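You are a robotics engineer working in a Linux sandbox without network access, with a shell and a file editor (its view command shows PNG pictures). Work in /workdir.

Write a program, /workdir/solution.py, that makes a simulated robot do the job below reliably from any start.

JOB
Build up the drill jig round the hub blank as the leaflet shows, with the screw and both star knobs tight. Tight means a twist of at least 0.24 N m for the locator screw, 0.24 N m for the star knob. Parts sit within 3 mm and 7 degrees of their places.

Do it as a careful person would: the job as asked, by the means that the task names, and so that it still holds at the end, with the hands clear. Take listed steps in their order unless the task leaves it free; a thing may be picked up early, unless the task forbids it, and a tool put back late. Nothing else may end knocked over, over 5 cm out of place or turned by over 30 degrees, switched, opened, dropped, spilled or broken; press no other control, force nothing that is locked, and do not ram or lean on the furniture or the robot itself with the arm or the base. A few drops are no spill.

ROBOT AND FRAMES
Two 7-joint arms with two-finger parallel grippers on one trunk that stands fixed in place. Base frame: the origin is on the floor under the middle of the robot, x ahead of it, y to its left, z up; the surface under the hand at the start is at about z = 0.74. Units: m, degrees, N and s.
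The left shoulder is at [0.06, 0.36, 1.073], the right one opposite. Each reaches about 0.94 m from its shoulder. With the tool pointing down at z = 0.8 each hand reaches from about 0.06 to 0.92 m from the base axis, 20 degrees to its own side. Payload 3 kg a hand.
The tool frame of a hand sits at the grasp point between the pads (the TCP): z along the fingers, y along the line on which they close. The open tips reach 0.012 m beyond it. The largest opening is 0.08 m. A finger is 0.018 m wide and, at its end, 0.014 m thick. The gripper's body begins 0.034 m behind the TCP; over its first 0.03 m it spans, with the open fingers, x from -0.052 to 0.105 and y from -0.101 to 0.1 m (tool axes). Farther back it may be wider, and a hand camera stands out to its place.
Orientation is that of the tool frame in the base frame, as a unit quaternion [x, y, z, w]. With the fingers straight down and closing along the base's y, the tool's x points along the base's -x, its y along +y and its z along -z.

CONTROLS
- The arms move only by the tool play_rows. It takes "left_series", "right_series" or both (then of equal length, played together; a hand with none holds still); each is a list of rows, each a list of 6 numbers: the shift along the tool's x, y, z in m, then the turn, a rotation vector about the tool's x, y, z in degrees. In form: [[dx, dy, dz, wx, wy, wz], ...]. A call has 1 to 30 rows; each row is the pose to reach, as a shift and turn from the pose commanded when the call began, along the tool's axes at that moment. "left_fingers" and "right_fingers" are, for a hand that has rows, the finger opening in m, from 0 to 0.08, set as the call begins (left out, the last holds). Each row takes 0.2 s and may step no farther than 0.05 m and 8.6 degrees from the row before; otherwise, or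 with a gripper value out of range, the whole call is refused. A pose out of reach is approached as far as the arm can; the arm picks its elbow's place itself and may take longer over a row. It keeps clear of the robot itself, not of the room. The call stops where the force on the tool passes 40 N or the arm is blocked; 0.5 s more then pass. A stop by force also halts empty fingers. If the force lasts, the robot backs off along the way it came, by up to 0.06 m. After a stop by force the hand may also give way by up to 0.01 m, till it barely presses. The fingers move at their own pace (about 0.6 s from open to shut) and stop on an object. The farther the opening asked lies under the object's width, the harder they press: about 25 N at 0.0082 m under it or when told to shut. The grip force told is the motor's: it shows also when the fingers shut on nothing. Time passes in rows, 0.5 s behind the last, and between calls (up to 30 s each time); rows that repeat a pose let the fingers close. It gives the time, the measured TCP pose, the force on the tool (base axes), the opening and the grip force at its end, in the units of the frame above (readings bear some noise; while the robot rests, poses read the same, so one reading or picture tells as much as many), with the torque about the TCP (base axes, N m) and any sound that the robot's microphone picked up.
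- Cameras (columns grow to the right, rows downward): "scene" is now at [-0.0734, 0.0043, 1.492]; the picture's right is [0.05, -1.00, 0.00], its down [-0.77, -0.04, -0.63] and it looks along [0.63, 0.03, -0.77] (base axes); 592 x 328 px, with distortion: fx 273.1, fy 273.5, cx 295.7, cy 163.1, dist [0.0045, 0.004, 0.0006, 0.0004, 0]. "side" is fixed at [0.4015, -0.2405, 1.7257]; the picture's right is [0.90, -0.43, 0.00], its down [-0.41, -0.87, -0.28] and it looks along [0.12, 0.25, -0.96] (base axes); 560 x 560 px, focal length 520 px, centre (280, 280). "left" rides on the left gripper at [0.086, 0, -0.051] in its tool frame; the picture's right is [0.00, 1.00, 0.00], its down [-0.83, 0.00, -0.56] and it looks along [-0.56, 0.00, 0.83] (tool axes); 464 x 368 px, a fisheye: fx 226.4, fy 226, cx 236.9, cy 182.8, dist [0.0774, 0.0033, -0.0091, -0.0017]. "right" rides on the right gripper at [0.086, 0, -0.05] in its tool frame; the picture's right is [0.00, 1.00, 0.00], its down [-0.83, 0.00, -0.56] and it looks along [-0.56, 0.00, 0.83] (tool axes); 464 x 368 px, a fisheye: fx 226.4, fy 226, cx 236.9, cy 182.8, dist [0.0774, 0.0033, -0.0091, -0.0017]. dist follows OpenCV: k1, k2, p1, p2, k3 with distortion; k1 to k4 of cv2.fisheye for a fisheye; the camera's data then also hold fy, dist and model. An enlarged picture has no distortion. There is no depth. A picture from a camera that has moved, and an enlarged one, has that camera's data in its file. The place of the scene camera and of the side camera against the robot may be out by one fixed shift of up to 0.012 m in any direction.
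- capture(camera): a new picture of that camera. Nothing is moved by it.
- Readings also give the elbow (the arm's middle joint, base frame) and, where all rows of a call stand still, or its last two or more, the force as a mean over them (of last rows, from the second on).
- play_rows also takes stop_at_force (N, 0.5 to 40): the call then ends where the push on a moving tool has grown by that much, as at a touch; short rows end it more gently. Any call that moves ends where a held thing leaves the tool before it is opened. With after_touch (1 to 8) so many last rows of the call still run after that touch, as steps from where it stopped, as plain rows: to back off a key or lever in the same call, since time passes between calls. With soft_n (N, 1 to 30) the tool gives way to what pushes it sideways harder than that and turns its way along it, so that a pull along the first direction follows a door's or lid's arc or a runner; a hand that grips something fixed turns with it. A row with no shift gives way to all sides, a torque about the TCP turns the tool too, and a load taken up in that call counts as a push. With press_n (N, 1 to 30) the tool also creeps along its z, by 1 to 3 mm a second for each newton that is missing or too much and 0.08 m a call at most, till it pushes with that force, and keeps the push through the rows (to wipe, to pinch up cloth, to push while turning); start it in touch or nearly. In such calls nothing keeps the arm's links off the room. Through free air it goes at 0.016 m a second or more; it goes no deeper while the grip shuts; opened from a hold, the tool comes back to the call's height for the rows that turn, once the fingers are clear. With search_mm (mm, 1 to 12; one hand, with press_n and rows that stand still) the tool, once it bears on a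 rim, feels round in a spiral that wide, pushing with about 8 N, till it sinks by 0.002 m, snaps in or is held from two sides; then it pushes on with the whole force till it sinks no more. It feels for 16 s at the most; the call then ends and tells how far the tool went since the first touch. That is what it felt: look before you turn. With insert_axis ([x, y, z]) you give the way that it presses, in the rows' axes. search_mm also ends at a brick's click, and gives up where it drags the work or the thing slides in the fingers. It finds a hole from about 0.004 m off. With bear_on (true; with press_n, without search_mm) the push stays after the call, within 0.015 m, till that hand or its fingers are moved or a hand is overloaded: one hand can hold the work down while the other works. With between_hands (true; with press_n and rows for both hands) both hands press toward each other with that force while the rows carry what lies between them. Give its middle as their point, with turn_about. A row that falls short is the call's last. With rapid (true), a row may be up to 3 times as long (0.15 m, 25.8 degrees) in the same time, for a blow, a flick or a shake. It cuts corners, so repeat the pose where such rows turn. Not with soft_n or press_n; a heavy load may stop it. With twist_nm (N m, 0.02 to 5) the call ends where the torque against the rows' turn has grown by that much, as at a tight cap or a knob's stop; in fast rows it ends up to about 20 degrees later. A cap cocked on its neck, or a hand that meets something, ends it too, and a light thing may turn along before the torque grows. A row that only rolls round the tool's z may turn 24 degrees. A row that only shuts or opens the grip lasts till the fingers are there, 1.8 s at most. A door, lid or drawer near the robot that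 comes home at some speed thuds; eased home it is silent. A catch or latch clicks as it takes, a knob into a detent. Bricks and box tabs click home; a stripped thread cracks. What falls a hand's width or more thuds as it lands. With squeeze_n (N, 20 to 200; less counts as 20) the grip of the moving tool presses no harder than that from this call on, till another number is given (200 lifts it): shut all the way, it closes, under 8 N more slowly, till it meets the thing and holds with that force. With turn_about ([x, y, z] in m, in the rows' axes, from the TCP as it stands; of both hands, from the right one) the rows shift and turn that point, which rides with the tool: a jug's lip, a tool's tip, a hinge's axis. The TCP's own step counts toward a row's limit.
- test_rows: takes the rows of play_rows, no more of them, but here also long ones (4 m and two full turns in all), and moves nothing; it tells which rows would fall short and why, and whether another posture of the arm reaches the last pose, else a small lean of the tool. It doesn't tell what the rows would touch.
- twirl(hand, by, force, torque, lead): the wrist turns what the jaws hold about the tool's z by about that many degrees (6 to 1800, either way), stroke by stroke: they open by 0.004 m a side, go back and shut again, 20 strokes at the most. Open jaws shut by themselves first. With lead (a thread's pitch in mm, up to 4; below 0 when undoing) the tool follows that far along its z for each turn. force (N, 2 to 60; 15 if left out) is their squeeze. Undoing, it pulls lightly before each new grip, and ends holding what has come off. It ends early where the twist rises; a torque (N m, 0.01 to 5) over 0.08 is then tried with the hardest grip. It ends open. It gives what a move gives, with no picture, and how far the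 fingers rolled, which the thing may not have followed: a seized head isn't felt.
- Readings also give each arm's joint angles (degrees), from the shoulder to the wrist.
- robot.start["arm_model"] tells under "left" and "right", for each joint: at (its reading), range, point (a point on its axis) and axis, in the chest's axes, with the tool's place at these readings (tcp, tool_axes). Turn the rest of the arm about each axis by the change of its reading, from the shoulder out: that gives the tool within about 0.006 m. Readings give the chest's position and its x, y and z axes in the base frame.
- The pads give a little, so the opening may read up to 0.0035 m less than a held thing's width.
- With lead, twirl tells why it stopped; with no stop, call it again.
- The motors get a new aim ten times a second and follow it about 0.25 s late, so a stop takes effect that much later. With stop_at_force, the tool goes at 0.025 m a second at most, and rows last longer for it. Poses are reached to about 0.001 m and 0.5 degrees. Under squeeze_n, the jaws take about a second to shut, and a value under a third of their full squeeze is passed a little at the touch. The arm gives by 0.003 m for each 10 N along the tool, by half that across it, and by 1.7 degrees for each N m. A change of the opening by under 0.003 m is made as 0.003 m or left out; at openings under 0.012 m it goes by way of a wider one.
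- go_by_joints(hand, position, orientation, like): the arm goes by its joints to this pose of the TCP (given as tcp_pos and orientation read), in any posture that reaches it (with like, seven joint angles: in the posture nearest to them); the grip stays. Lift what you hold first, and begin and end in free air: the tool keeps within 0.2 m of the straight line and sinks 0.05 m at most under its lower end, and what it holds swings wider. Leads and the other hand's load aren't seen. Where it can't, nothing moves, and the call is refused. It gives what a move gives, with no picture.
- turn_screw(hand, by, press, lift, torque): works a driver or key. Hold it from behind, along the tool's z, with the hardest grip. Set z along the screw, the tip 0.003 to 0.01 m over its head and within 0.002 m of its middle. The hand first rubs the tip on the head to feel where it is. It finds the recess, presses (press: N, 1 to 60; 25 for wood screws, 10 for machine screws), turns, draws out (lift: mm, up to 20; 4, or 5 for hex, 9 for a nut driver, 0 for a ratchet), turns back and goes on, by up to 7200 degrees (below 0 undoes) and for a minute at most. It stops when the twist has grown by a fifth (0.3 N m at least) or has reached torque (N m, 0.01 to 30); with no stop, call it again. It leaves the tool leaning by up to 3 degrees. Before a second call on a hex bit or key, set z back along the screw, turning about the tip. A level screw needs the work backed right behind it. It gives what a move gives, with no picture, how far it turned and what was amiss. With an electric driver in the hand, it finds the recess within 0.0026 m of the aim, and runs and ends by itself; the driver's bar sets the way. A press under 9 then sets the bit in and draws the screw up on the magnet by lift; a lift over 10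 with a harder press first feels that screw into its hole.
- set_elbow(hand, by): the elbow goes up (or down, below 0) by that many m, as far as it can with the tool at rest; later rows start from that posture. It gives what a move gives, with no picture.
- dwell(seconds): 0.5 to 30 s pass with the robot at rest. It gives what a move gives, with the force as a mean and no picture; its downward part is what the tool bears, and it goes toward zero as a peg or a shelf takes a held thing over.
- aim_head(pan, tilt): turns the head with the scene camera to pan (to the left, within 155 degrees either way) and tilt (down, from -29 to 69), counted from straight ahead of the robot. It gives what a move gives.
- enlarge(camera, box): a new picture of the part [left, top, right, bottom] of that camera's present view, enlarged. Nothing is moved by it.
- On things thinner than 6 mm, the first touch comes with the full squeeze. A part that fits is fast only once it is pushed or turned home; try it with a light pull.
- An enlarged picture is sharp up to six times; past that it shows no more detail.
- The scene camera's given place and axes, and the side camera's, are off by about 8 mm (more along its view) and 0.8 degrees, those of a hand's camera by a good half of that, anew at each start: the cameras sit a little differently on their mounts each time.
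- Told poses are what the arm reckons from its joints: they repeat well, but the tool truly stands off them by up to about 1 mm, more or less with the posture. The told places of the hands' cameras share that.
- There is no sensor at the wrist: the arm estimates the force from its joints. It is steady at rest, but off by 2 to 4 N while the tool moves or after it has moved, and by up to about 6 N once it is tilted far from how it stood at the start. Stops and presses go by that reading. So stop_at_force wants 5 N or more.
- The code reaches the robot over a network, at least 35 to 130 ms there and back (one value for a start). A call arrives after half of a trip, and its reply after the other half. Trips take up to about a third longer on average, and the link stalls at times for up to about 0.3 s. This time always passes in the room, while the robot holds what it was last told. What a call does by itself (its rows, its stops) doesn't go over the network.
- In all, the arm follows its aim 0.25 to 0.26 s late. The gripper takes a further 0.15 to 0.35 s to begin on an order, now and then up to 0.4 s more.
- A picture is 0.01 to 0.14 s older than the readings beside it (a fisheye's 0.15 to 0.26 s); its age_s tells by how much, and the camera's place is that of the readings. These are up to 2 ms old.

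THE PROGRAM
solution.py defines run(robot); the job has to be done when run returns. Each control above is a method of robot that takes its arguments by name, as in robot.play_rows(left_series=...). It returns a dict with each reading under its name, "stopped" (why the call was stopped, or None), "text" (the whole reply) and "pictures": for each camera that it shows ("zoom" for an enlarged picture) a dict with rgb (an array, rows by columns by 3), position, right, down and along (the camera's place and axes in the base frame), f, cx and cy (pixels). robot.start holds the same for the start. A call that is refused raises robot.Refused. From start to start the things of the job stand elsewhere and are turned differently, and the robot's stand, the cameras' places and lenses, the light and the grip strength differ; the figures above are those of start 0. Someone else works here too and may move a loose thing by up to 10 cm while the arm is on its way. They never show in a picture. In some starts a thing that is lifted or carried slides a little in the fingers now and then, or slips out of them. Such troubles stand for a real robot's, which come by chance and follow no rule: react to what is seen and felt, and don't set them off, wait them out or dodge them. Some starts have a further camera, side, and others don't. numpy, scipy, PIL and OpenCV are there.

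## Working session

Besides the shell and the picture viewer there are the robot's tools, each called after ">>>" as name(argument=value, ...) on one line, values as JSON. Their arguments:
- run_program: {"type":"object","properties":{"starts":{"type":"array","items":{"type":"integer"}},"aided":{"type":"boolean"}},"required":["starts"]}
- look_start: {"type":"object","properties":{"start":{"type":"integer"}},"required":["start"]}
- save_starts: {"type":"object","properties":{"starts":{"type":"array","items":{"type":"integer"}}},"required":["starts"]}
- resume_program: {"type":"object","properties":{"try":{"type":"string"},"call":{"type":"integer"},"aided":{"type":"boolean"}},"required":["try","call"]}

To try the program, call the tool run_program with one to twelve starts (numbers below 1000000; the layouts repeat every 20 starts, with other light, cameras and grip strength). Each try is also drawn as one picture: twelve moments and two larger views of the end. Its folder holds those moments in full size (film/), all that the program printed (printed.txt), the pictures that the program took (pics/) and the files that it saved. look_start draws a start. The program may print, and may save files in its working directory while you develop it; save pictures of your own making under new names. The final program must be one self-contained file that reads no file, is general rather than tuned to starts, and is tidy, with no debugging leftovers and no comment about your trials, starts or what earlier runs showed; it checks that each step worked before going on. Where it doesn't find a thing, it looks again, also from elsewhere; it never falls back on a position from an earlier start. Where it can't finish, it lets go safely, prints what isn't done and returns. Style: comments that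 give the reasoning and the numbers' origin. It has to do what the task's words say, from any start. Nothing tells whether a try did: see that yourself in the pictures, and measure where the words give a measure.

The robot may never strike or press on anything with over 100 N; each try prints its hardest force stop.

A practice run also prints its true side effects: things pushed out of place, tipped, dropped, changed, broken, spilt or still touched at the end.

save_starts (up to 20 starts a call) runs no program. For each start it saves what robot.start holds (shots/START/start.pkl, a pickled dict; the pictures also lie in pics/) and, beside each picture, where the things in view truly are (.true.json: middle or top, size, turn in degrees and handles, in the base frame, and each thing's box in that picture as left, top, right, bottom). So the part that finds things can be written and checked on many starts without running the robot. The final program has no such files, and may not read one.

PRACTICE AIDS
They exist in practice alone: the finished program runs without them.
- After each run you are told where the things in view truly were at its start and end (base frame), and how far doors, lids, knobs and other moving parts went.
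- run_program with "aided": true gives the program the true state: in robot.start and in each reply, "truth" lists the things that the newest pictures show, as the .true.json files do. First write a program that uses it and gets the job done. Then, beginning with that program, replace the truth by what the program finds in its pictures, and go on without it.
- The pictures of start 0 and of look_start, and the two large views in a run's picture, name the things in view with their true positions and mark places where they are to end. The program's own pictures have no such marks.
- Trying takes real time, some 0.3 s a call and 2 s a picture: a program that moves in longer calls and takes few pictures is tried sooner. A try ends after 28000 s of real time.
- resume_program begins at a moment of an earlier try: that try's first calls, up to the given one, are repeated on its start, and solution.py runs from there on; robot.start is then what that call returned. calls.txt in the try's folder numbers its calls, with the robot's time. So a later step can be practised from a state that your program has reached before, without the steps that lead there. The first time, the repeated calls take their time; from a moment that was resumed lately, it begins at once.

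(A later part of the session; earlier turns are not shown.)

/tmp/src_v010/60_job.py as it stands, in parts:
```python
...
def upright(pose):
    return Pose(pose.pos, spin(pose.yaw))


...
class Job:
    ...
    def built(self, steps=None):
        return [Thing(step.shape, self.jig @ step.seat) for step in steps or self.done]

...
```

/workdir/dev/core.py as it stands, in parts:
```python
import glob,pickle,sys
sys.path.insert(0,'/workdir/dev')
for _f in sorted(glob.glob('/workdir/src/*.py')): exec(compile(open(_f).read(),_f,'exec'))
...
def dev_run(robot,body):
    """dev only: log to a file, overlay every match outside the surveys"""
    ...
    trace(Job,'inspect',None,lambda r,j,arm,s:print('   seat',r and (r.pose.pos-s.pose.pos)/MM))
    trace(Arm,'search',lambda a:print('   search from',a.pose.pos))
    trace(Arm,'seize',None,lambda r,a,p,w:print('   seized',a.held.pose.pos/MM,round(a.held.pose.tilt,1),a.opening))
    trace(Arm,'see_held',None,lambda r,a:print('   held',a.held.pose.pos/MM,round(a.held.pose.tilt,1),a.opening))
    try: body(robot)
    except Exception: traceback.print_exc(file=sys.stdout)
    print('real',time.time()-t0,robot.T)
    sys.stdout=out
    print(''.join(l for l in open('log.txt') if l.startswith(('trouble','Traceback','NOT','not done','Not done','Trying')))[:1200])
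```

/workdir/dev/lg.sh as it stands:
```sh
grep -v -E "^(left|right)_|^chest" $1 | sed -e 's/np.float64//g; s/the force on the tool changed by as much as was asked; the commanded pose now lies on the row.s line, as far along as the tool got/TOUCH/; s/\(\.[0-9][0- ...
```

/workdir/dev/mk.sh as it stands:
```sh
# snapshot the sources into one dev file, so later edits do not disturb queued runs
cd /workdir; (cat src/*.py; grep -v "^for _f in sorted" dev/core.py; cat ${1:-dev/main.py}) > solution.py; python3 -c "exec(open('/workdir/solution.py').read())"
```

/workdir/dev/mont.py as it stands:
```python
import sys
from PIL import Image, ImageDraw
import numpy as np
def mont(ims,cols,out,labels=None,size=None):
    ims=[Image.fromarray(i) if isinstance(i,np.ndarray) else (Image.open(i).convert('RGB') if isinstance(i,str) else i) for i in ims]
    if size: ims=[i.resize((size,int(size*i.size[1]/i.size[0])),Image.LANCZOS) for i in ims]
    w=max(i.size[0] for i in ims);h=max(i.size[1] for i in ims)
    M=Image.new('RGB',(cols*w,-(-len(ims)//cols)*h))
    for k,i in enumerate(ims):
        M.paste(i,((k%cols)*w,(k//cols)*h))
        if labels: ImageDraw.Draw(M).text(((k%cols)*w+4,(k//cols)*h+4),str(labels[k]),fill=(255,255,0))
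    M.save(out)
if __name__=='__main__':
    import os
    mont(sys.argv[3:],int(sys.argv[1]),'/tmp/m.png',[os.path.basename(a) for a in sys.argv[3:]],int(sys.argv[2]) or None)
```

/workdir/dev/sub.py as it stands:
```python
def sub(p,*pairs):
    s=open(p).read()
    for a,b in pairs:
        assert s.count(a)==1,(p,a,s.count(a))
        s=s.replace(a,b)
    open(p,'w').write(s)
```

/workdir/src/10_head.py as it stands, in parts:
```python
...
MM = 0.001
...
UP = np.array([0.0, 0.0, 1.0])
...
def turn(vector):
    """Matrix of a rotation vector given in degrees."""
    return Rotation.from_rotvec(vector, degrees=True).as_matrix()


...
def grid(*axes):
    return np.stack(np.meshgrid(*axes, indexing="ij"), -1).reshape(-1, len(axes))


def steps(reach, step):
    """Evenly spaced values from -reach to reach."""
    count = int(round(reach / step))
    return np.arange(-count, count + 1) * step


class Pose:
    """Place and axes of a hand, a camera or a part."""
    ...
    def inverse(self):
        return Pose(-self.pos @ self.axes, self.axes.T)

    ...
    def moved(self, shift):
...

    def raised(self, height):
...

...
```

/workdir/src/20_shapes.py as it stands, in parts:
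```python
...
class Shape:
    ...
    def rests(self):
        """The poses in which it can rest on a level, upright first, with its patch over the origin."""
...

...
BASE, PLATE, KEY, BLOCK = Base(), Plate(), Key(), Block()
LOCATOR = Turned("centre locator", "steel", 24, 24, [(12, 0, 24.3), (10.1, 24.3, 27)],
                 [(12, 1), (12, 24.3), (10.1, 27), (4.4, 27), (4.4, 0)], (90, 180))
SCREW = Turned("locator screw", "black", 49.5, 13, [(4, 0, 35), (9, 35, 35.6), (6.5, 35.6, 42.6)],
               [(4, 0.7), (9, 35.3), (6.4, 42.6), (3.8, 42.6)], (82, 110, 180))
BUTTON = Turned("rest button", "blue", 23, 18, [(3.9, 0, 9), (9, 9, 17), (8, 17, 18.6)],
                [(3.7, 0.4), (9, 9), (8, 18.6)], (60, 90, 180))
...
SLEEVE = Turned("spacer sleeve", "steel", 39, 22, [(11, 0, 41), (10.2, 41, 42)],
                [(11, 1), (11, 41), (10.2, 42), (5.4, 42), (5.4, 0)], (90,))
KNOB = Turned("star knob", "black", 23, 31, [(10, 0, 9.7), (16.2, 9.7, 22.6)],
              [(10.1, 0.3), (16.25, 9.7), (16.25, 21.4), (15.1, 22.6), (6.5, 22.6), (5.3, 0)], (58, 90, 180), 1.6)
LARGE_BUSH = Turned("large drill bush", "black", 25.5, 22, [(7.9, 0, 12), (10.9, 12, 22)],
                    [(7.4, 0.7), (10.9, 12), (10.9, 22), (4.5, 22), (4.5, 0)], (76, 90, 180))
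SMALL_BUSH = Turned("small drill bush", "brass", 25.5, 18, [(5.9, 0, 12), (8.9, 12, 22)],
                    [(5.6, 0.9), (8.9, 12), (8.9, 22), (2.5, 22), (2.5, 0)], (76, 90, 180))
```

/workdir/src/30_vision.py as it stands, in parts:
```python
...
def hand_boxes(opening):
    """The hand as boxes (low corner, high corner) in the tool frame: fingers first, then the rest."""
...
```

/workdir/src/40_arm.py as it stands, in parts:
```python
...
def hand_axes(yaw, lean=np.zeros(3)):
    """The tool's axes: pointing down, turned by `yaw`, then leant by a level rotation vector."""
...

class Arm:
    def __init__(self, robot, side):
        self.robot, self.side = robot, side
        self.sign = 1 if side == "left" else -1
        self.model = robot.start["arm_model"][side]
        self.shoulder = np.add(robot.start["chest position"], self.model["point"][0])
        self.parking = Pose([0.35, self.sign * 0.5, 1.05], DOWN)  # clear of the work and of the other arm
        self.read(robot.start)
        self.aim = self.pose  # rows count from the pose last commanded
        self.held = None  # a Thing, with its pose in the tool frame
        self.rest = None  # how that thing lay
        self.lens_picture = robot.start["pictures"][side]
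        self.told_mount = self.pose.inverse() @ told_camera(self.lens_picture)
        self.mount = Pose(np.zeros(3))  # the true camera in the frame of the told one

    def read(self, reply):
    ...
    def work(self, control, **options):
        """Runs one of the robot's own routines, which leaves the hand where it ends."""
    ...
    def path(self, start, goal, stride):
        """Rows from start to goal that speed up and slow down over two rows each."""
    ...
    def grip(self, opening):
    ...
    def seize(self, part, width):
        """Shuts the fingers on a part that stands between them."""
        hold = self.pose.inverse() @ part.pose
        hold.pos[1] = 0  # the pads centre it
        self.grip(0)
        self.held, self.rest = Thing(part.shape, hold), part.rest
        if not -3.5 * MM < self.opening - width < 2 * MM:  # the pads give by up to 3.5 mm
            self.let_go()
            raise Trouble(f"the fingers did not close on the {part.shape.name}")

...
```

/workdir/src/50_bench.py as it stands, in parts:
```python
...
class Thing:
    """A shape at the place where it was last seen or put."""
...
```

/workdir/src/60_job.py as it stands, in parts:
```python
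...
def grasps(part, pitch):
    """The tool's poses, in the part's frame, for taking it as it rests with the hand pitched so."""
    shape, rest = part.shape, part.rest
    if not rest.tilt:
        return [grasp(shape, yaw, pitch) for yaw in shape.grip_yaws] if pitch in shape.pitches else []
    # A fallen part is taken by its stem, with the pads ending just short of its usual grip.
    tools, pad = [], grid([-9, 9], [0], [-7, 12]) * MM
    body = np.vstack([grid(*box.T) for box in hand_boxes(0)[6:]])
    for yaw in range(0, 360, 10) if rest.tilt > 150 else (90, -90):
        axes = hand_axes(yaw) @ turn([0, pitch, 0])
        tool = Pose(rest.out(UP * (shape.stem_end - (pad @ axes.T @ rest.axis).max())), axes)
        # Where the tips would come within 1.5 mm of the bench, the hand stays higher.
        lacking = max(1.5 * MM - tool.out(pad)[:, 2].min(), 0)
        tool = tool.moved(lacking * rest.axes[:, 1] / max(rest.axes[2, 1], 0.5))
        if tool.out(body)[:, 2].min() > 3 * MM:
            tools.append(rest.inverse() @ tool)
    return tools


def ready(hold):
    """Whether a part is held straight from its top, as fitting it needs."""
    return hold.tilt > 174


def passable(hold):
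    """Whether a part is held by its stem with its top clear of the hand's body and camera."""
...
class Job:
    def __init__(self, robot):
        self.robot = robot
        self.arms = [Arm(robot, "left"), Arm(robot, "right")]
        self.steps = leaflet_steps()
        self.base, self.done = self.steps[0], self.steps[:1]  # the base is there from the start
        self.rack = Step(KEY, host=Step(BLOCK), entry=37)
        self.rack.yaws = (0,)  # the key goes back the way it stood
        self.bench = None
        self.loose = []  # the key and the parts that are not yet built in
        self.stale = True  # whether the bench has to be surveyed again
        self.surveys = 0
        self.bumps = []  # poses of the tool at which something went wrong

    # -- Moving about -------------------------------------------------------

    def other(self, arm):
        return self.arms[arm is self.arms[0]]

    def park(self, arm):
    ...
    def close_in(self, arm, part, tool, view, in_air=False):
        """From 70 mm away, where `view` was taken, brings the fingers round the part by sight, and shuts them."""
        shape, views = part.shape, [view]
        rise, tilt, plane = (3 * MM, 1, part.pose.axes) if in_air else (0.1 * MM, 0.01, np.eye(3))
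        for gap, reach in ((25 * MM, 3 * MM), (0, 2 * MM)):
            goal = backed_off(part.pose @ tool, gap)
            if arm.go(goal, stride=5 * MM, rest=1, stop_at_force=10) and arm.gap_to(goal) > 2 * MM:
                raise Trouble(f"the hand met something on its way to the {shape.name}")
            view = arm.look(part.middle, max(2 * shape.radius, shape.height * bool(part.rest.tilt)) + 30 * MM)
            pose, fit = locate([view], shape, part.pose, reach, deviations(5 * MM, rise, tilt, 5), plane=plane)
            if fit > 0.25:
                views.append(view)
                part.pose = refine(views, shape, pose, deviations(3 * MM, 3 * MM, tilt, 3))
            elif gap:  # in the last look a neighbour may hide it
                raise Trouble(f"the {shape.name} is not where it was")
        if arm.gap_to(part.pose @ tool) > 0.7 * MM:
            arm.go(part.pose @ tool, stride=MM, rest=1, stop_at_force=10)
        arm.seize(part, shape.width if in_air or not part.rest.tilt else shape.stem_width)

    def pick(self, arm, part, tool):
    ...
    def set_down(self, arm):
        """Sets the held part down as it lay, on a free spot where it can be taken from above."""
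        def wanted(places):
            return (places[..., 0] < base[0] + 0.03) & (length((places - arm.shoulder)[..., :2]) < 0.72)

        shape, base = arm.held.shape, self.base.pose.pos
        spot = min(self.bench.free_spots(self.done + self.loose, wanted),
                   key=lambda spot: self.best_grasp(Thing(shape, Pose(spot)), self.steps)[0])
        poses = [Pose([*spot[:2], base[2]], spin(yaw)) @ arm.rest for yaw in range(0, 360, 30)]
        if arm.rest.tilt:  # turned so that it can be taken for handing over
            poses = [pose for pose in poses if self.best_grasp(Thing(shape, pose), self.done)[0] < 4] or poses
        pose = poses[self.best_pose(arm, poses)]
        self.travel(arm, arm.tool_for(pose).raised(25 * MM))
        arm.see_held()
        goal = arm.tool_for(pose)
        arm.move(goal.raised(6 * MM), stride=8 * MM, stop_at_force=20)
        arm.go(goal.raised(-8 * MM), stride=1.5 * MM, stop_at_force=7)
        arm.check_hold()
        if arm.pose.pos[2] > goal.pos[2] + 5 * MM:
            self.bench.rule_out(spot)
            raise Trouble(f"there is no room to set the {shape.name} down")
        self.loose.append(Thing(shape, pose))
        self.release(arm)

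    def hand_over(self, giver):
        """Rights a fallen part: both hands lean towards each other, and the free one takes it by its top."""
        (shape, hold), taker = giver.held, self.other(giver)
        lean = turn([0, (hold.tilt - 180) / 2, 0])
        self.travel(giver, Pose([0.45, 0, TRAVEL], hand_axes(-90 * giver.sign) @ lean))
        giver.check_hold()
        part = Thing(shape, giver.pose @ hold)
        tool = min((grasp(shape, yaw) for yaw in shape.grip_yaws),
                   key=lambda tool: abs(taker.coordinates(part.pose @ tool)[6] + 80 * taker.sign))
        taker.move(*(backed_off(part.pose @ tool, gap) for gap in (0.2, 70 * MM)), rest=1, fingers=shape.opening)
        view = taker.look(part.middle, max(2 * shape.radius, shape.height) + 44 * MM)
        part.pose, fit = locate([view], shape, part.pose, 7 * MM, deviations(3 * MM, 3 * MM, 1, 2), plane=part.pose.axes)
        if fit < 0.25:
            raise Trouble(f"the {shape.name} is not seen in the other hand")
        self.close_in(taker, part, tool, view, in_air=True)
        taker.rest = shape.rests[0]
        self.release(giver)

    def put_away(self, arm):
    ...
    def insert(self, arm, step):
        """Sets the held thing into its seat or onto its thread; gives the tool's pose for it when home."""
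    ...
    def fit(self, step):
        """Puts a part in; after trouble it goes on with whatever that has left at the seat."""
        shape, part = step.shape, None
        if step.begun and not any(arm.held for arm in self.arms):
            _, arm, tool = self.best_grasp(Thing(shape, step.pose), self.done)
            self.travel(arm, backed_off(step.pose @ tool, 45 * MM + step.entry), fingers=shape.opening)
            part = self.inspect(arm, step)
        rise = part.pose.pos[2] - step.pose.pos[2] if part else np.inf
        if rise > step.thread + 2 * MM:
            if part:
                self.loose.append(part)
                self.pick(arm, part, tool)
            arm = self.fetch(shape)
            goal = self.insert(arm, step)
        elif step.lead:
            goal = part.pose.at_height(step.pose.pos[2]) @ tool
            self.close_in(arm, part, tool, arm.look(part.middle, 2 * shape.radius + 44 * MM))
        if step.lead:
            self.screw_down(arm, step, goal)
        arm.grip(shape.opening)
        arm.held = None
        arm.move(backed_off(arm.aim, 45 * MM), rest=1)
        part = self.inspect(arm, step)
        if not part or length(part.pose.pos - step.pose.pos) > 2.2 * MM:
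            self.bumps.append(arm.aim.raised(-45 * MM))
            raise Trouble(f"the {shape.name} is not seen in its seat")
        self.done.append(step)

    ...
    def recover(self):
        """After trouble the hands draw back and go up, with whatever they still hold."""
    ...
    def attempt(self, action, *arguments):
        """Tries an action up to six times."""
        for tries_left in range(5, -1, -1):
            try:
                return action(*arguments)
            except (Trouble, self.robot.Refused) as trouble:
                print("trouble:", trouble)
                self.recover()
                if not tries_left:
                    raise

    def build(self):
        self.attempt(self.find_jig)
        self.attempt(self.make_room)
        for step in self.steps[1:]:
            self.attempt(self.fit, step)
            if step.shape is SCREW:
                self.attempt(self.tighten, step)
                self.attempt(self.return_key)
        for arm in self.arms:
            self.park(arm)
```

```bash
cd /workdir; cat > /tmp/e.py <<'EOF'
import sys; sys.path.insert(0,'/workdir/dev')
from sub import sub
sub('/workdir/src/60_job.py',
("""    # A fallen part is taken by its stem, with the pads ending just short of its usual grip.
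    tools, pad = [], grid([-9, 9], [0], [-7, 12]) * MM
    body = np.vstack([grid(*box.T) for box in hand_boxes(0)[6:]])
    for yaw in range(0, 360, 10) if rest.tilt > 150 else (90, -90):
        axes = hand_axes(yaw) @ turn([0, pitch, 0])
        tool = Pose(rest.out(UP * (shape.stem_end - (pad @ axes.T @ rest.axis).max())), axes)
        # Where the tips would come within 1.5 mm of the bench, the hand stays higher.
        lacking = max(1.5 * MM - tool.out(pad)[:, 2].min(), 0)
        tool = tool.moved(lacking * rest.axes[:, 1] / max(rest.axes[2, 1], 0.5))
        if tool.out(body)[:, 2].min() > 3 * MM:
            tools.append(rest.inverse() @ tool)
    return tools
""","""    tools, pad = [], grid([-9, 9], [0], [-7, 12]) * MM
    body = np.vstack([grid(*box.T) for box in hand_boxes(0)[6:]])
    for yaw in range(0, 360, 10) if rest.tilt > 150 else (90, -90):
        tool = Pose(np.zeros(3), rest.axes.T @ hand_axes(yaw) @ turn([0, pitch, 0]))
        # A fallen part is mostly taken by its stem, with the pads ending just short of its usual grip.
        span = tool.out(pad)[:, 2]
        tool = tool.raised(shape.grip - 12 * MM - span.min() if by_top(tool) else shape.stem_end - span.max())
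        # Where the tips would come within 1.5 mm of the bench, the hand stays higher.
        lacking = max(1.5 * MM - (rest @ tool).out(pad)[:, 2].min(), 0) / max(rest.axes[2, 1], 0.5)
        tool = tool.moved([0, lacking, 0])
        if lacking < 10.5 * MM and (rest @ tool).out(body)[:, 2].min() > 3 * MM:
            tools.append(tool)
    return tools


def by_top(hold):
    \"\"\"Whether a part is held from its top, so that the hand can stand it upright.\"\"\"
    return hold.tilt > 145
"""),
("""        arm.seize(part, shape.width if in_air or not part.rest.tilt else shape.stem_width)
""","""        arm.seize(part, shape.width if by_top(tool) else shape.stem_width)
        arm.rest = shape.rests[0] if by_top(tool) else part.rest
"""),
("""        taker.rest = shape.rests[0]
""",""),
('''        """Sets the held part down as it lay, on a free spot where it can be taken from above."""''',
 '''        """Sets the held part down on a free spot where it can be taken from above."""'''),
("""> 2.2 * MM:""","""> 2.5 * MM:"""),
("""        self.bumps = []  # poses of the tool at which something went wrong
""","""        self.bumps = []  # poses of the tool at which something went wrong
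        self.tasks = [("find the jig's base", self.find_jig), ("make room round the jig", self.make_room)]
        for step in self.steps[1:]:
            self.tasks.append((f"fit the {step.shape.name}", self.fit, step))
            if step.shape is SCREW:
                self.tasks += [("tighten the locator screw", self.tighten, step), ("put the key back", self.return_key)]
"""),
("""        \"\"\"Tries an action up to six times.\"\"\"
        for tries_left in range(5, -1, -1):
            try:
                return action(*arguments)
            except (Trouble, self.robot.Refused) as trouble:
                print("trouble:", trouble)
                self.recover()
                if not tries_left:
                    raise

    def build(self):
        self.attempt(self.find_jig)
        self.attempt(self.make_room)
        for step in self.steps[1:]:
            self.attempt(self.fit, step)
            if step.shape is SCREW:
                self.attempt(self.tighten, step)
                self.attempt(self.return_key)
        for arm in self.arms:
            self.park(arm)
""","""        \"\"\"Tries an action up to six times; tells whether it worked.\"\"\"
        for _ in range(6):
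            try:
                action(*arguments)
                return True
            except (Trouble, self.robot.Refused) as trouble:
                print(f"Setback: {trouble}.")
                self.recover()
        return False

    def leave(self, arm):
        \"\"\"Leaves the hand empty and clear of the work.\"\"\"
        if arm.held:
            self.put_away(arm)
        self.park(arm)

    def build(self):
        \"\"\"Works through the tasks as far as they succeed; gives the words for those left undone.\"\"\"
        while self.tasks and self.attempt(*self.tasks[0][1:]):
            del self.tasks[0]
        undone = [words for words, *_ in self.tasks]
        for arm in sorted(self.arms, key=lambda arm: arm.held is None):
            if not self.attempt(self.leave, arm):
                undone.append(f"empty and withdraw the {arm.side} hand")
        return undone


def run(robot):
    undone = Job(robot).build()
    print("Not done: " + "; ".join(undone) + "." if undone else "The jig is built.")
"""))
sub('/workdir/src/40_arm.py',
("""        self.held, self.rest = Thing(part.shape, hold), part.rest
""","""        self.held = Thing(part.shape, hold)
"""),
("""        self.rest = None  # how that thing lay
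""","""        self.rest = None  # the resting pose in which that thing can be set down
"""))
sub('/workdir/dev/core.py',("('trouble','Traceback','NOT','not done','Not done','Trying')","('Setback','Traceback','Not done','The jig')"))
EOF
python3 /tmp/e.py
cat > dev/main.py <<'EOF'
_run=run
def run(robot):
    dev_run(robot,_run)
EOF
cat > /tmp/t.py <<'EOF'
exec(open('/workdir/dev/core.py').read())
for sh in (LOCATOR,SCREW,BUTTON,SLEEVE,KNOB,LARGE_BUSH,SMALL_BUSH,KEY):
    for rest in sh.rests[1:]:
        out=[]
        for p in Shape.pitches:
            g=grasps(Thing(sh,rest),p)
            if rest.tilt>150: g=g[:1]
            for t in g:
                h=t.inverse(); out.append(f"{p}:{'T' if by_top(h) else 'P' if passable(h) else 's'}({t.pos[1]/MM:.0f},{t.pos[2]/MM:.0f})")
        print(sh.name,round(rest.tilt),' '.join(out))
EOF
python3 /tmp/t.py
```

```text
centre locator 90 0:s(2,-1) 0:P(2,-1) 10:s(3,-2) 10:s(3,-2) -10:s(3,-2) -10:P(3,-2) 20:s(4,-4) 20:s(4,-2) -20:s(4,-2) -20:P(4,-4) 30:s(4,-5) 30:s(4,-3) -30:s(4,-3) -30:P(4,-5)
centre locator 180 0:P(0,-3) 10:P(0,-5) -10:s(0,-5) 20:P(0,-6) -20:s(0,-6) 30:P(0,-6) -30:s(0,-6)
locator screw 82 0:s(6,23) 0:s(6,23) 10:s(8,24) 10:s(8,22) -10:s(8,22) -10:P(8,24) 20:s(9,22) 20:s(9,22) -20:s(9,22) -20:P(9,22) 30:s(10,20) 30:s(9,22) -30:s(9,22) -30:P(10,20)
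locator screw 110 0:s(0,20) 0:P(0,20) 10:s(1,19) 10:P(2,22) -10:s(2,22) -10:P(1,19) 20:s(2,18) 20:P(4,24) -20:s(4,24) -20:P(2,18) 30:s(2,18) 30:s(4,23) -30:s(4,23) -30:P(2,18)
locator screw 180 0:P(0,21) 10:P(0,20) -10:s(0,20) 20:P(0,19) -20:s(0,19) 30:P(0,18) -30:s(0,18)
rest button 60 30:T(0,26) -30:T(0,26)
rest button 90 0:s(4,-2) 0:P(4,-2) 10:s(6,-4) 10:s(6,-3) -10:s(6,-3) -10:P(6,-4) 20:s(7,-6) 20:s(7,-4) -20:s(7,-4) -20:P(7,-6) 30:s(7,-7) 30:s(7,-4) -30:s(7,-4) -30:P(7,-7)
rest button 180 0:P(0,-5) 10:P(0,-6) -10:s(0,-6) 20:P(0,-7) -20:s(0,-7) 30:P(0,-8) -30:s(0,-8)
spacer sleeve 90 0:s(2,14) 0:P(2,14) 10:s(4,13) 10:s(4,13) -10:s(4,13) -10:P(4,13) 20:s(5,11) 20:s(5,13) -20:s(5,13) -20:P(5,11) 30:s(5,10) 30:s(5,12) -30:s(5,12) -30:P(5,10)
star knob 58 0:s(8,-4) 0:s(8,-4) 10:s(10,-3) 10:s(10,-4) -10:s(10,-4) -10:s(10,-3) 20:s(10,-3) -20:s(10,-3) 30:s(10,-2) 30:T(0,26) -30:T(0,26) -30:P(10,-2)
star knob 90 0:s(0,-2) 0:P(0,-2) 10:s(0,-3) 10:s(0,-3) -10:s(0,-3) -10:P(0,-3) 20:s(0,-5) 20:s(0,-3) -20:s(0,-3) -20:P(0,-5) 30:s(0,-6) 30:s(0,-4) -30:s(0,-4) -30:P(0,-6)
star knob 180 0:P(0,-4) 10:P(0,-6) -10:s(0,-6) 20:P(0,-7) -20:s(0,-7) 30:P(0,-7) -30:s(0,-7)
large drill bush 76 0:s(6,-0) 0:s(6,-0) 10:s(7,1) 10:s(8,-1) -10:s(8,-1) -10:P(7,1) 20:s(8,-0) 20:s(9,-1) -20:s(9,-1) -20:P(8,-0) 30:s(9,-2) 30:s(9,-1) -30:s(9,-1) -30:P(9,-2)
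large drill bush 90 0:s(3,1) 0:P(3,1) 10:s(4,-1) 10:s(4,-0) -10:s(4,-0) -10:P(4,-1) 20:s(5,-3) 20:s(5,-1) -20:s(5,-1) -20:P(5,-3) 30:s(5,-4) 30:s(5,-1) -30:s(5,-1) -30:P(5,-4)
large drill bush 180 0:P(0,-2) 10:P(0,-3) -10:s(0,-3) 20:P(0,-4) -20:s(0,-4) 30:P(0,-5) -30:s(0,-5)
small drill bush 76 0:s(8,-0) 0:s(8,-0) 10:s(9,1) 10:s(10,-1) -10:s(10,-1) -10:P(9,1) 20:s(10,-0) -20:P(10,-0)
small drill bush 90 0:s(5,1) 0:P(5,1) 10:s(6,-1) 10:s(6,-0) -10:s(6,-0) -10:P(6,-1) 20:s(7,-3) 20:s(7,-1) -20:s(7,-1) -20:P(7,-3) 30:s(7,-4) 30:s(7,-1) -30:s(7,-1) -30:P(7,-4)
small drill bush 180 0:P(0,-2) 10:P(0,-3) -10:s(0,-3) 20:P(0,-4) -20:s(0,-4) 30:P(0,-5) -30:s(0,-5)
hex key 87 0:s(7,69) 0:P(7,69) 10:s(9,68) 10:s(9,68) -10:s(9,68) -10:P(9,68) 20:s(10,66) 20:s(10,67) -20:s(10,67) -20:P(10,66) 30:s(10,65) 30:s(10,67) -30:s(10,67) -30:P(10,65)
```

```bash
cd /workdir; sh dev/mk.sh; python3 -m pyflakes solution.py 2>&1 | head
```

```text
python3.13: No module named pyflakes
```

>>> run_program(starts=[312,301,316,303])

```text
start 312: the program ran to its end; ended at 775 s after 213 calls; force stops 0; side effects: jig key is still touched; picture: runs/012_start312/film.png
truly, at the start (base frame, m): jig base middle [0.685, -0.04, 0.783], turned -90.0 degrees; centre locator middle [0.615, 0.094, 0.753], turned -1.0 degrees; rest button middle [0.724, -0.245, 0.755], turned -141.0 degrees; rest button middle [0.776, -0.191, 0.749], turned -78.0 degrees; rest button middle [0.761, -0.37, 0.749], turned 115.0 degrees; hub blank middle [0.725, 0.157, 0.754], turned 35.0 degrees; bush plate middle [0.505, 0.137, 0.759], turned -85.0 degrees; spacer sleeve middle [0.569, -0.139, 0.761], turned 26.0 degrees; spacer sleeve middle [0.711, -0.363, 0.761], turned -135.0 degrees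; large drill bush middle [0.778, -0.323, 0.751], turned -129.0 degrees; large drill bush middle [0.514, -0.333, 0.751], turned -130.0 degrees; small drill bush middle [0.787, -0.06, 0.751], turned -127.0 degrees; small drill bush middle [0.514, -0.134, 0.751], turned 27.0 degrees; locator screw middle [0.453, -0.08, 0.761], turned 50.0 degrees; star knob middle [0.573, -0.018, 0.751], turned -118.0 degrees; star knob middle [0.459, 0.009, 0.751], turned -105.0 degrees
truly, at the end (base frame, m): jig base middle [0.685, -0.04, 0.783], turned -90.0 degrees; centre locator middle [0.684, -0.039, 0.77], turned 9.0 degrees; rest button middle [0.724, -0.245, 0.755], turned -141.0 degrees; rest button middle [0.776, -0.191, 0.749], turned -78.0 degrees; rest button middle [0.761, -0.37, 0.749], turned 115.0 degrees; hub blank middle [0.725, 0.157, 0.754], turned 35.0 degrees; bush plate middle [0.505, 0.137, 0.759], turned -85.0 degrees; spacer sleeve middle [0.569, -0.139, 0.761], turned 26.0 degrees; spacer sleeve middle [0.711, -0.363, 0.761], turned -135.0 degrees; large drill bush middle [0.778, -0.323, 0.751], turned -129.0 degrees; large drill bush middle [0.514, -0.333, 0.751], turned -130.0 degrees; small drill bush middle [0.454, -0.388, 0.751], turned -97.0 degrees; small drill bush middle [0.514, -0.134, 0.751], turned 27.0 degrees; locator screw middle [0.685, -0.04, 0.77], turned 55.0 degrees; star knob middle [0.573, -0.018, 0.751], turned -118.0 degrees; star knob middle [0.459, 0.009, 0.751], turned -105.0 degrees
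Setback: the key has not tightened the screw: the bit has found no recess.
Setback: the key has not tightened the screw: the bit has found no recess.
Setback: the key has not tightened the screw: None.
Setback: the key has not tightened the screw: the bit has found no recess.
Setback: the key has not tightened the screw: the bit has found no recess.
Setback: the key has not tightened the screw: the twist has grown.
Traceback (most recent call last):

start 301: the program ran to its end; ended at 780 s after 196 calls; force stops 0; side effects: jig key is still touched; picture: runs/012_start301/film.png
truly, at the start (base frame, m): jig base middle [0.685, 0.01, 0.783], turned -90.0 degrees; centre locator middle [0.466, -0.069, 0.753], turned -70.0 degrees; rest button middle [0.583, 0.068, 0.749], turned -161.0 degrees; rest button middle [0.785, -0.253, 0.749], turned 95.0 degrees; rest button middle [0.582, -0.01, 0.749], turned 16.0 degrees; hub blank middle [0.736, 0.211, 0.754], turned -68.0 degrees; bush plate middle [0.498, 0.146, 0.759], turned 88.0 degrees; spacer sleeve middle [0.802, -0.069, 0.761], turned 119.0 degrees; spacer sleeve middle [0.802, 0.068, 0.761], turned -102.0 degrees; large drill bush middle [0.803, 0.006, 0.751], turned 116.0 degrees; large drill bush middle [0.477, -0.121, 0.751], turned 9.0 degrees; small drill bush middle [0.639, -0.265, 0.751], turned -33.0 degrees; small drill bush middle [0.866, -0.243, 0.751], turned -143.0 degrees; locator screw middle [0.527, -0.052, 0.761], turned -98.0 degrees; star knob middle [0.518, -0.01, 0.751], turned 2.0 degrees; star knob middle [0.529, -0.286, 0.751], turned -175.0 degrees
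truly, at the end (base frame, m): jig base middle [0.685, 0.01, 0.783], turned -90.0 degrees; centre locator middle [0.685, 0.01, 0.77], turned -81.0 degrees; rest button middle [0.583, 0.068, 0.749], turned -161.0 degrees; rest button middle [0.785, -0.253, 0.749], turned 95.0 degrees; rest button middle [0.582, -0.01, 0.749], turned 16.0 degrees; hub blank middle [0.736, 0.211, 0.754], turned -68.0 degrees; bush plate middle [0.498, 0.146, 0.759], turned 88.0 degrees; spacer sleeve middle [0.802, -0.069, 0.761], turned 119.0 degrees; spacer sleeve middle [0.802, 0.068, 0.761], turned -102.0 degrees; large drill bush middle [0.434, 0.019, 0.751], turned 25.0 degrees; large drill bush middle [0.477, -0.121, 0.751], turned 9.0 degrees; small drill bush middle [0.639, -0.265, 0.751], turned -33.0 degrees; small drill bush middle [0.866, -0.243, 0.751], turned -143.0 degrees; locator screw middle [0.685, 0.01, 0.77], turned -80.0 degrees; star knob middle [0.518, -0.01, 0.751], turned 2.0 degrees; star knob middle [0.529, -0.286, 0.751], turned -175.0 degrees
Setback: the key has not tightened the screw: the bit has found no recess.
Setback: the key has not tightened the screw: the bit has found no recess.
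Setback: the key has not tightened the screw: the bit has found no recess.
Setback: the key has not tightened the screw: the bit has found no recess.
Setback: the key has not tightened the screw: the bit has found no recess.
Setback: the key has not tightened the screw: the bit has found no recess.
Traceback (most recent call last):

start 316: the program ran to its end; ended at 1102 s after 336 calls; force stops 0; side effects: jig key is still touched; picture: runs/012_start316/film.png
truly, at the start (base frame, m): jig base middle [0.585, 0.11, 0.783], turned -90.0 degrees; centre locator middle [0.52, 0.24, 0.753], turned 84.0 degrees; rest button middle [0.682, -0.154, 0.749], turned 28.0 degrees; rest button middle [0.49, 0.087, 0.749], turned 10.0 degrees; rest button middle [0.571, 0.289, 0.749], turned -114.0 degrees; hub blank middle [0.701, 0.337, 0.754], turned -170.0 degrees; bush plate middle [0.391, 0.286, 0.759], turned -89.0 degrees; spacer sleeve middle [0.539, -0.168, 0.761], turned -113.0 degrees; spacer sleeve middle [0.587, -0.224, 0.761], turned 101.0 degrees; large drill bush middle [0.421, -0.002, 0.751], turned -115.0 degrees; large drill bush middle [0.406, 0.098, 0.751], turned 159.0 degrees; small drill bush middle [0.484, 0.024, 0.751], turned 32.0 degrees; small drill bush middle [0.489, 0.136, 0.751], turned 50.0 degrees; locator screw middle [0.481, 0.233, 0.761], turned -75.0 degrees; star knob middle [0.684, 0.103, 0.751], turned -1.0 degrees; star knob middle [0.352, 0.1, 0.751], turned 31.0 degrees
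truly, at the end (base frame, m): jig base middle [0.585, 0.11, 0.783], turned -90.0 degrees; centre locator middle [0.585, 0.11, 0.77], turned 54.0 degrees; rest button middle [0.682, -0.154, 0.749], turned 28.0 degrees; rest button middle [0.49, 0.087, 0.749], turned 10.0 degrees; rest button middle [0.571, 0.289, 0.749], turned -114.0 degrees; hub blank middle [0.701, 0.337, 0.754], turned -170.0 degrees; bush plate middle [0.391, 0.286, 0.759], turned -89.0 degrees; spacer sleeve middle [0.539, -0.168, 0.761], turned -113.0 degrees; spacer sleeve middle [0.587, -0.224, 0.761], turned 101.0 degrees; large drill bush middle [0.421, -0.002, 0.751], turned -115.0 degrees; large drill bush middle [0.406, 0.098, 0.751], turned 159.0 degrees; small drill bush middle [0.484, 0.024, 0.751], turned 32.0 degrees; small drill bush middle [0.489, 0.136, 0.751], turned 50.0 degrees; locator screw middle [0.585, 0.11, 0.77], turned -55.0 degrees; star knob middle [0.448, -0.108, 0.751], turned -83.0 degrees; star knob middle [0.352, 0.1, 0.751], turned 31.0 degrees
Setback: the left arm was stopped: stopped in row 16 (left hand): the held thing left the tool; the commanded pose is now the measured one.
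Setback: the left arm was stopped: stopped in row 4 (left hand): the held thing left the tool; the commanded pose is now the measured one.
Setback: the locator screw is not where it was.
Setback: the locator screw is not where it was.
Setback: the key has not tightened the screw: the bit has found no recess.
Setback: the key has not tightened the screw: the bit has found no recess.
Setback: the key has not tightened the screw: the bit has found no recess.
Setback: the key has not tightened the screw: the bit has found no recess.
Setback: the key has not tightened the screw: the bit has found no recess.
Setback: the key has not tightened the screw: the bit has found no recess.
Traceback (most recent call last):

start 303: the program ran to its end; ended at 651 s after 205 calls; force stops 0; side effects: jig key is still touched; picture: runs/012_start303/film.png
truly, at the start (base frame, m): jig base middle [0.635, 0.06, 0.783], turned -90.0 degrees; centre locator middle [0.632, 0.309, 0.753], turned -42.0 degrees; rest button middle [0.754, -0.084, 0.749], turned 88.0 degrees; rest button middle [0.498, -0.065, 0.749], turned -62.0 degrees; rest button middle [0.77, -0.183, 0.749], turned 52.0 degrees; hub blank middle [0.725, 0.213, 0.754], turned -89.0 degrees; bush plate middle [0.438, 0.217, 0.759], turned 107.0 degrees; spacer sleeve middle [0.599, 0.194, 0.761], turned -13.0 degrees; spacer sleeve middle [0.403, -0.03, 0.761], turned -168.0 degrees; large drill bush middle [0.683, -0.212, 0.751], turned 47.0 degrees; large drill bush middle [0.638, -0.218, 0.751], turned 17.0 degrees; small drill bush middle [0.43, 0.059, 0.751], turned 122.0 degrees; small drill bush middle [0.746, -0.019, 0.751], turned -163.0 degrees; locator screw middle [0.77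, 0.031, 0.761], turned -16.0 degrees; star knob middle [0.524, 0.028, 0.751], turned 48.0 degrees; star knob middle [0.478, -0.224, 0.751], turned 136.0 degrees
truly, at the end (base frame, m): jig base middle [0.633, 0.061, 0.783], turned -91.0 degrees; centre locator middle [0.633, 0.061, 0.77], turned 177.0 degrees; rest button middle [0.754, -0.084, 0.749], turned 88.0 degrees; rest button middle [0.498, -0.065, 0.749], turned -62.0 degrees; rest button middle [0.77, -0.183, 0.749], turned 52.0 degrees; hub blank middle [0.725, 0.213, 0.754], turned -89.0 degrees; bush plate middle [0.438, 0.217, 0.759], turned 107.0 degrees; spacer sleeve middle [0.599, 0.194, 0.761], turned -13.0 degrees; spacer sleeve middle [0.403, -0.03, 0.761], turned -168.0 degrees; large drill bush middle [0.683, -0.212, 0.751], turned 47.0 degrees; large drill bush middle [0.638, -0.218, 0.751], turned 17.0 degrees; small drill bush middle [0.43, 0.059, 0.751], turned 122.0 degrees; small drill bush middle [0.405, -0.27, 0.751], turned -133.0 degrees; locator screw middle [0.633, 0.061, 0.77], turned -94.0 degrees; star knob middle [0.524, 0.028, 0.751], turned 48.0 degrees; star knob middle [0.478, -0.224, 0.751], turned 136.0 degrees
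Setback: the key has not tightened the screw: the twist has grown.
Setback: the key has not tightened the screw: the twist has grown.
Setback: the key has not tightened the screw: the twist has grown.
Setback: the key has not tightened the screw: the twist has grown.
Setback: the key has not tightened the screw: the bit has found no recess.
Setback: the key has not tightened the screw: the bit has found no recess.
Traceback (most recent call last):
```

```bash
cd /workdir; sh dev/lg.sh runs/012_start303/log.txt 420 | sed -n '/== tighten/,$p' | cut -c1-420
```

```text
== tighten locator screw call 115 t 313.9
   pick left hex key at [ 0.4554 -0.1357  0.7972] tilt 0 hand [ -0.  -0.   0. -91.] cost 0.1
   [58] look_closely fit 0.68 [([0.4567, -0.1379, 0.7402], (90.1))]
   [59] look_closely fit 0.29 [([0.4465, -0.2311, 0.7431], (179.9))]
   [60] close_in fit 0.43 [([0.4565, -0.1378, 0.7402], (90.0))]
   [61] close_in fit 0.49 [([0.4567, -0.1368, 0.7387], (89.8))]
   seized [  0.4311   0.     101.4186] 179.7 0.0156
   [62] see_held fit 0.86 [([0.6366, 0.0589, 0.8439], (110.2))]
   [63] see_held fit 0.77 [([0.6365, 0.059, 0.8442], (110.1))]
   [64] see_held fit 0.85 [([0.6365, 0.059, 0.8442], (110.1))]
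   held [ -1.3856   0.0177 100.9705] 179.7 0.0156
   [65] see_host fit 0.76 [([0.6353, 0.0601, 0.7569], (-0.0))]
   [66] see_held fit 0.76 [([0.6345, 0.0607, 0.7963], (110.3))]
   [67] see_held fit 0.58 [([0.6351, 0.06, 0.7891], (110.6))]
   [68] see_held fit 0.57 [([0.6367, 0.0558, 0.7868], (110.4))]
   held [ -0.8025   0.2913 100.9297] 179.7 0.0156
   [69] see_host fit 0.73 [([0.6355, 0.0603, 0.7574], (-0.0))]
   >> turn_screw 357.6 the twist has grown | turned: 20.0 / stopped: the twist has grown
Setback: the key has not tightened the screw: the twist has grown.
   [70] see_held fit 0.87 [([0.6365, 0.0603, 0.8433], (110.4))]
   [71] see_held fit 0.87 [([0.6365, 0.0603, 0.8433], (110.4))]
   [72] see_held fit 0.87 [([0.6365, 0.0603, 0.8433], (110.4))]
   held [ -1.0656   0.7241 100.973 ] 179.7 0.0156
   [73] see_host fit 0.77 [([0.6353, 0.0602, 0.757], (-0.0))]
   [74] see_held fit 0.78 [([0.6349, 0.0609, 0.7958], (110.3))]
   [75] see_held fit 0.79 [([0.6352, 0.0604, 0.7955], (110.5))]
   [76] see_held fit 0.79 [([0.6352, 0.0602, 0.7955], (110.5))]
   held [ -0.4852   0.8108 101.1606] 179.7 0.0156
   [77] see_host fit 0.75 [([0.6355, 0.0602, 0.7573], (-0.0))]
   >> turn_screw 436.9 the twist has grown | turned: 5.0 / stopped: the twist has grown
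Setback: the key has not tightened the screw: the twist has grown.
   [78] see_held fit 0.88 [([0.6364, 0.0605, 0.8435], (110.3))]
   [79] see_held fit 0.88 [([0.6364, 0.0605, 0.8435], (110.3))]
   [80] see_held fit 0.88 [([0.6364, 0.0605, 0.8435], (110.3))]
   held [ -0.4564   0.7029 101.2068] 179.7 0.0156
   [81] see_host fit 0.76 [([0.6355, 0.0605, 0.7568], (-0.0))]
   [82] see_held fit 0.80 [([0.6347, 0.0602, 0.7963], (110.4))]
   [83] see_held fit 0.80 [([0.6347, 0.0603, 0.7963], (110.4))]
   [84] see_held fit 0.80 [([0.6347, 0.0603, 0.7963], (110.4))]
   held [ -0.1624   0.4633 101.128 ] 179.7 0.0156
   [85] see_host fit 0.71 [([0.6356, 0.0605, 0.7575], (-0.0))]
   >> turn_screw 462.0 the twist has grown | turned: 5.0 / stopped: the twist has grown
Setback: the key has not tightened the screw: the twist has grown.
   [86] see_held fit 0.88 [([0.6358, 0.0615, 0.8439], (109.6))]
   [87] see_held fit 0.88 [([0.6358, 0.0615, 0.844], (109.5))]
   [88] see_held fit 0.88 [([0.6358, 0.0615, 0.844], (109.5))]
   held [  0.4815   0.8309 100.8946] 179.7 0.0156
   [89] see_host fit 0.77 [([0.6352, 0.0604, 0.757], (-0.0))]
   [90] see_held fit 0.76 [([0.6353, 0.0605, 0.797], (110.4))]
   [91] see_held fit 0.76 [([0.6352, 0.0606, 0.797], (110.3))]
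   [92] see_held fit 0.81 [([0.6337, 0.0645, 0.7971], (110.2))]
   held [  0.9374   1.2045 100.8061] 179.7 0.0156
   [93] see_host fit 0.75 [([0.6354, 0.0605, 0.7575], (-0.0))]
   >> turn_screw 486.8 the twist has grown | turned: 36.0 / stopped: the twist has grown
Setback: the key has not tightened the screw: the twist has grown.
   [94] see_held fit 0.81 [([0.6361, 0.0601, 0.8428], (109.9))]
   [95] see_held fit 0.81 [([0.6361, 0.0601, 0.8428], (109.9))]
   [96] see_held fit 0.81 [([0.6361, 0.0601, 0.8428], (109.9))]
   held [  0.9802   1.8882 100.8051] 179.7 0.0156
   [97] see_host fit 0.77 [([0.6336, 0.0616, 0.757], (-0.0))]
   [98] see_held fit 0.72 [([0.6334, 0.0618, 0.7968], (108.8))]
   [99] see_held fit 0.57 [([0.6327, 0.0635, 0.7929], (109.9))]
   [100] see_held fit 0.65 [([0.6314, 0.0674, 0.7951], (109.6))]
   held [  0.59     1.5653 100.8243] 179.7 0.0156
   [101] see_host fit 0.74 [([0.6337, 0.0617, 0.7575], (-0.0))]
   >> turn_screw 562.8 the bit has found no recess | turned: 0.0 / stopped: the bit has found no recess
Setback: the key has not tightened the screw: the bit has found no recess.
   [102] see_held fit 0.80 [([0.634, 0.063, 0.8439], (109.7))]
   [103] see_held fit 0.62 [([0.6342, 0.0625, 0.8427], (109.3))]
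   [104] see_held fit 0.62 [([0.6342, 0.0625, 0.8427], (109.2))]
   held [  1.1419   2.2873 100.6667] 179.7 0.0156
   [105] see_host fit 0.77 [([0.6336, 0.0613, 0.7568], (-0.0))]
   [106] see_held fit 0.45 [([0.6332, 0.0617, 0.7956], (108.6))]
   [107] see_held fit 0.50 [([0.6329, 0.0625, 0.7917], (109.4))]
   [108] see_held fit 0.49 [([0.6329, 0.0625, 0.7917], (109.4))]
   held [  1.4047   2.1239 100.4675] 179.7 0.0156
   [109] see_host fit 0.73 [([0.6337, 0.0616, 0.758], (-0.0))]
   >> turn_screw 639.5 the bit has found no recess | turned: 0.0 / stopped: the bit has found no recess
Setback: the key has not tightened the screw: the bit has found no recess.
== leave call 201 t 644.0
   [110] see_held fit 0.53 [([0.456, -0.1368, 0.8312], (89.3))]
   [111] see_held fit 0.52 [([0.4561, -0.1388, 0.8275], (90.8))]
   [112] see_held fit 0.52 [([0.4561, -0.1388, 0.8276], (90.8))]
   held [  1.5574   2.2214 100.5875] 179.7 0.0156
Traceback (most recent call last):
  File "solution.py", line 1703, in dev_run
    try: body(robot)
         ~~~~^^^^^^^
  File "solution.py", line 1579, in run
    undone = Job(robot).build()
  File "solution.py", line 1573, in build
    if not self.attempt(self.leave, arm):
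           ~~~~~~~~~~~~^^^^^^^^^^^^^^^^^
  File "solution.py", line 1684, in f
    r=f0(*a,**k)
  File "solution.py", line 1554, in attempt
    action(*arguments)
    ~~~~~~^^^^^^^^^^^^
  File "solution.py", line 1564, in leave
    self.put_away(arm)
    ~~~~~~~~~~~~~^^^^^
  File "solution.py", line 1382, in put_away
    self.insert(arm, self.rack)
    ~~~~~~~~~~~^^^^^^^^^^^^^^^^
  File "solution.py", line 1460, in insert
    goal = self.line_up(arm, step)
  File "solution.py", line 1440, in line_up
    if not self.see_host(views, step.host, reach):
           ~~~~~~~~~~~~~^^^^^^^^^^^^^^^^^^^^^^^^^
  File "solution.py", line 1240, in see_host
    pose, fit = locate(views, host.shape, host.pose, reach, deviations(3 * MM, 2 * MM, 0.2, 0.5))
                ~~~~~~^^^^^^^^^^^^^^^^^^^^^^^^^^^^^^^^^^^^^^^^^^^^^^^^^^^^^^^^^^^^^^^^^^^^^^^^^^^
  File "solution.py", line 622, in locate
    return pose, match(views, shape, pose)
                 ~~~~~^^^^^^^^^^^^^^^^^^^^
  File "solution.py", line 1671, in m
    note(sys._getframe(2 if sys._getframe(1).f_code.co_name=='locate' else 1).f_code.co_name,views[-1:],[Thing(shape,pose)],f)
    ~~~~^^^^^^^^^^^^^^^^^^^^^^^^^^^^^^^^^^^^^^^^^^^^^^^^^^^^^^^^^^^^^^^^^^^^^^^^^^^^^^^^^^^^^^^^^^^^^^^^^^^^^^^^^^^^^^^^^^^^^^
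  File "solution.py", line 1609, in note
    cv2.imwrite(f'ov/{n:03d}_{tag}.jpg',draw(v,things)[...,::-1])
                                        ~~~~^^^^^^^^^^
  File "solution.py", line 1589, in draw
    cv2.circle(im,tuple(np.round(((u+0.5)*scale-0.5)*16).astype(int)),16,(0,255,0) if shape.paint!='steel' else (255,0,0),-1,cv2.LINE_AA,4)
                                                                                      ^^^^^^^^^^^
AttributeError: 'Block' object has no attribute 'paint'
real 1121.3944 {'play_rows': [123, 344.3694], 'enlarge': [74, 107.9543], 'twirl': [2, 151.4751], 'turn_screw': [6, 470.6822]}
```

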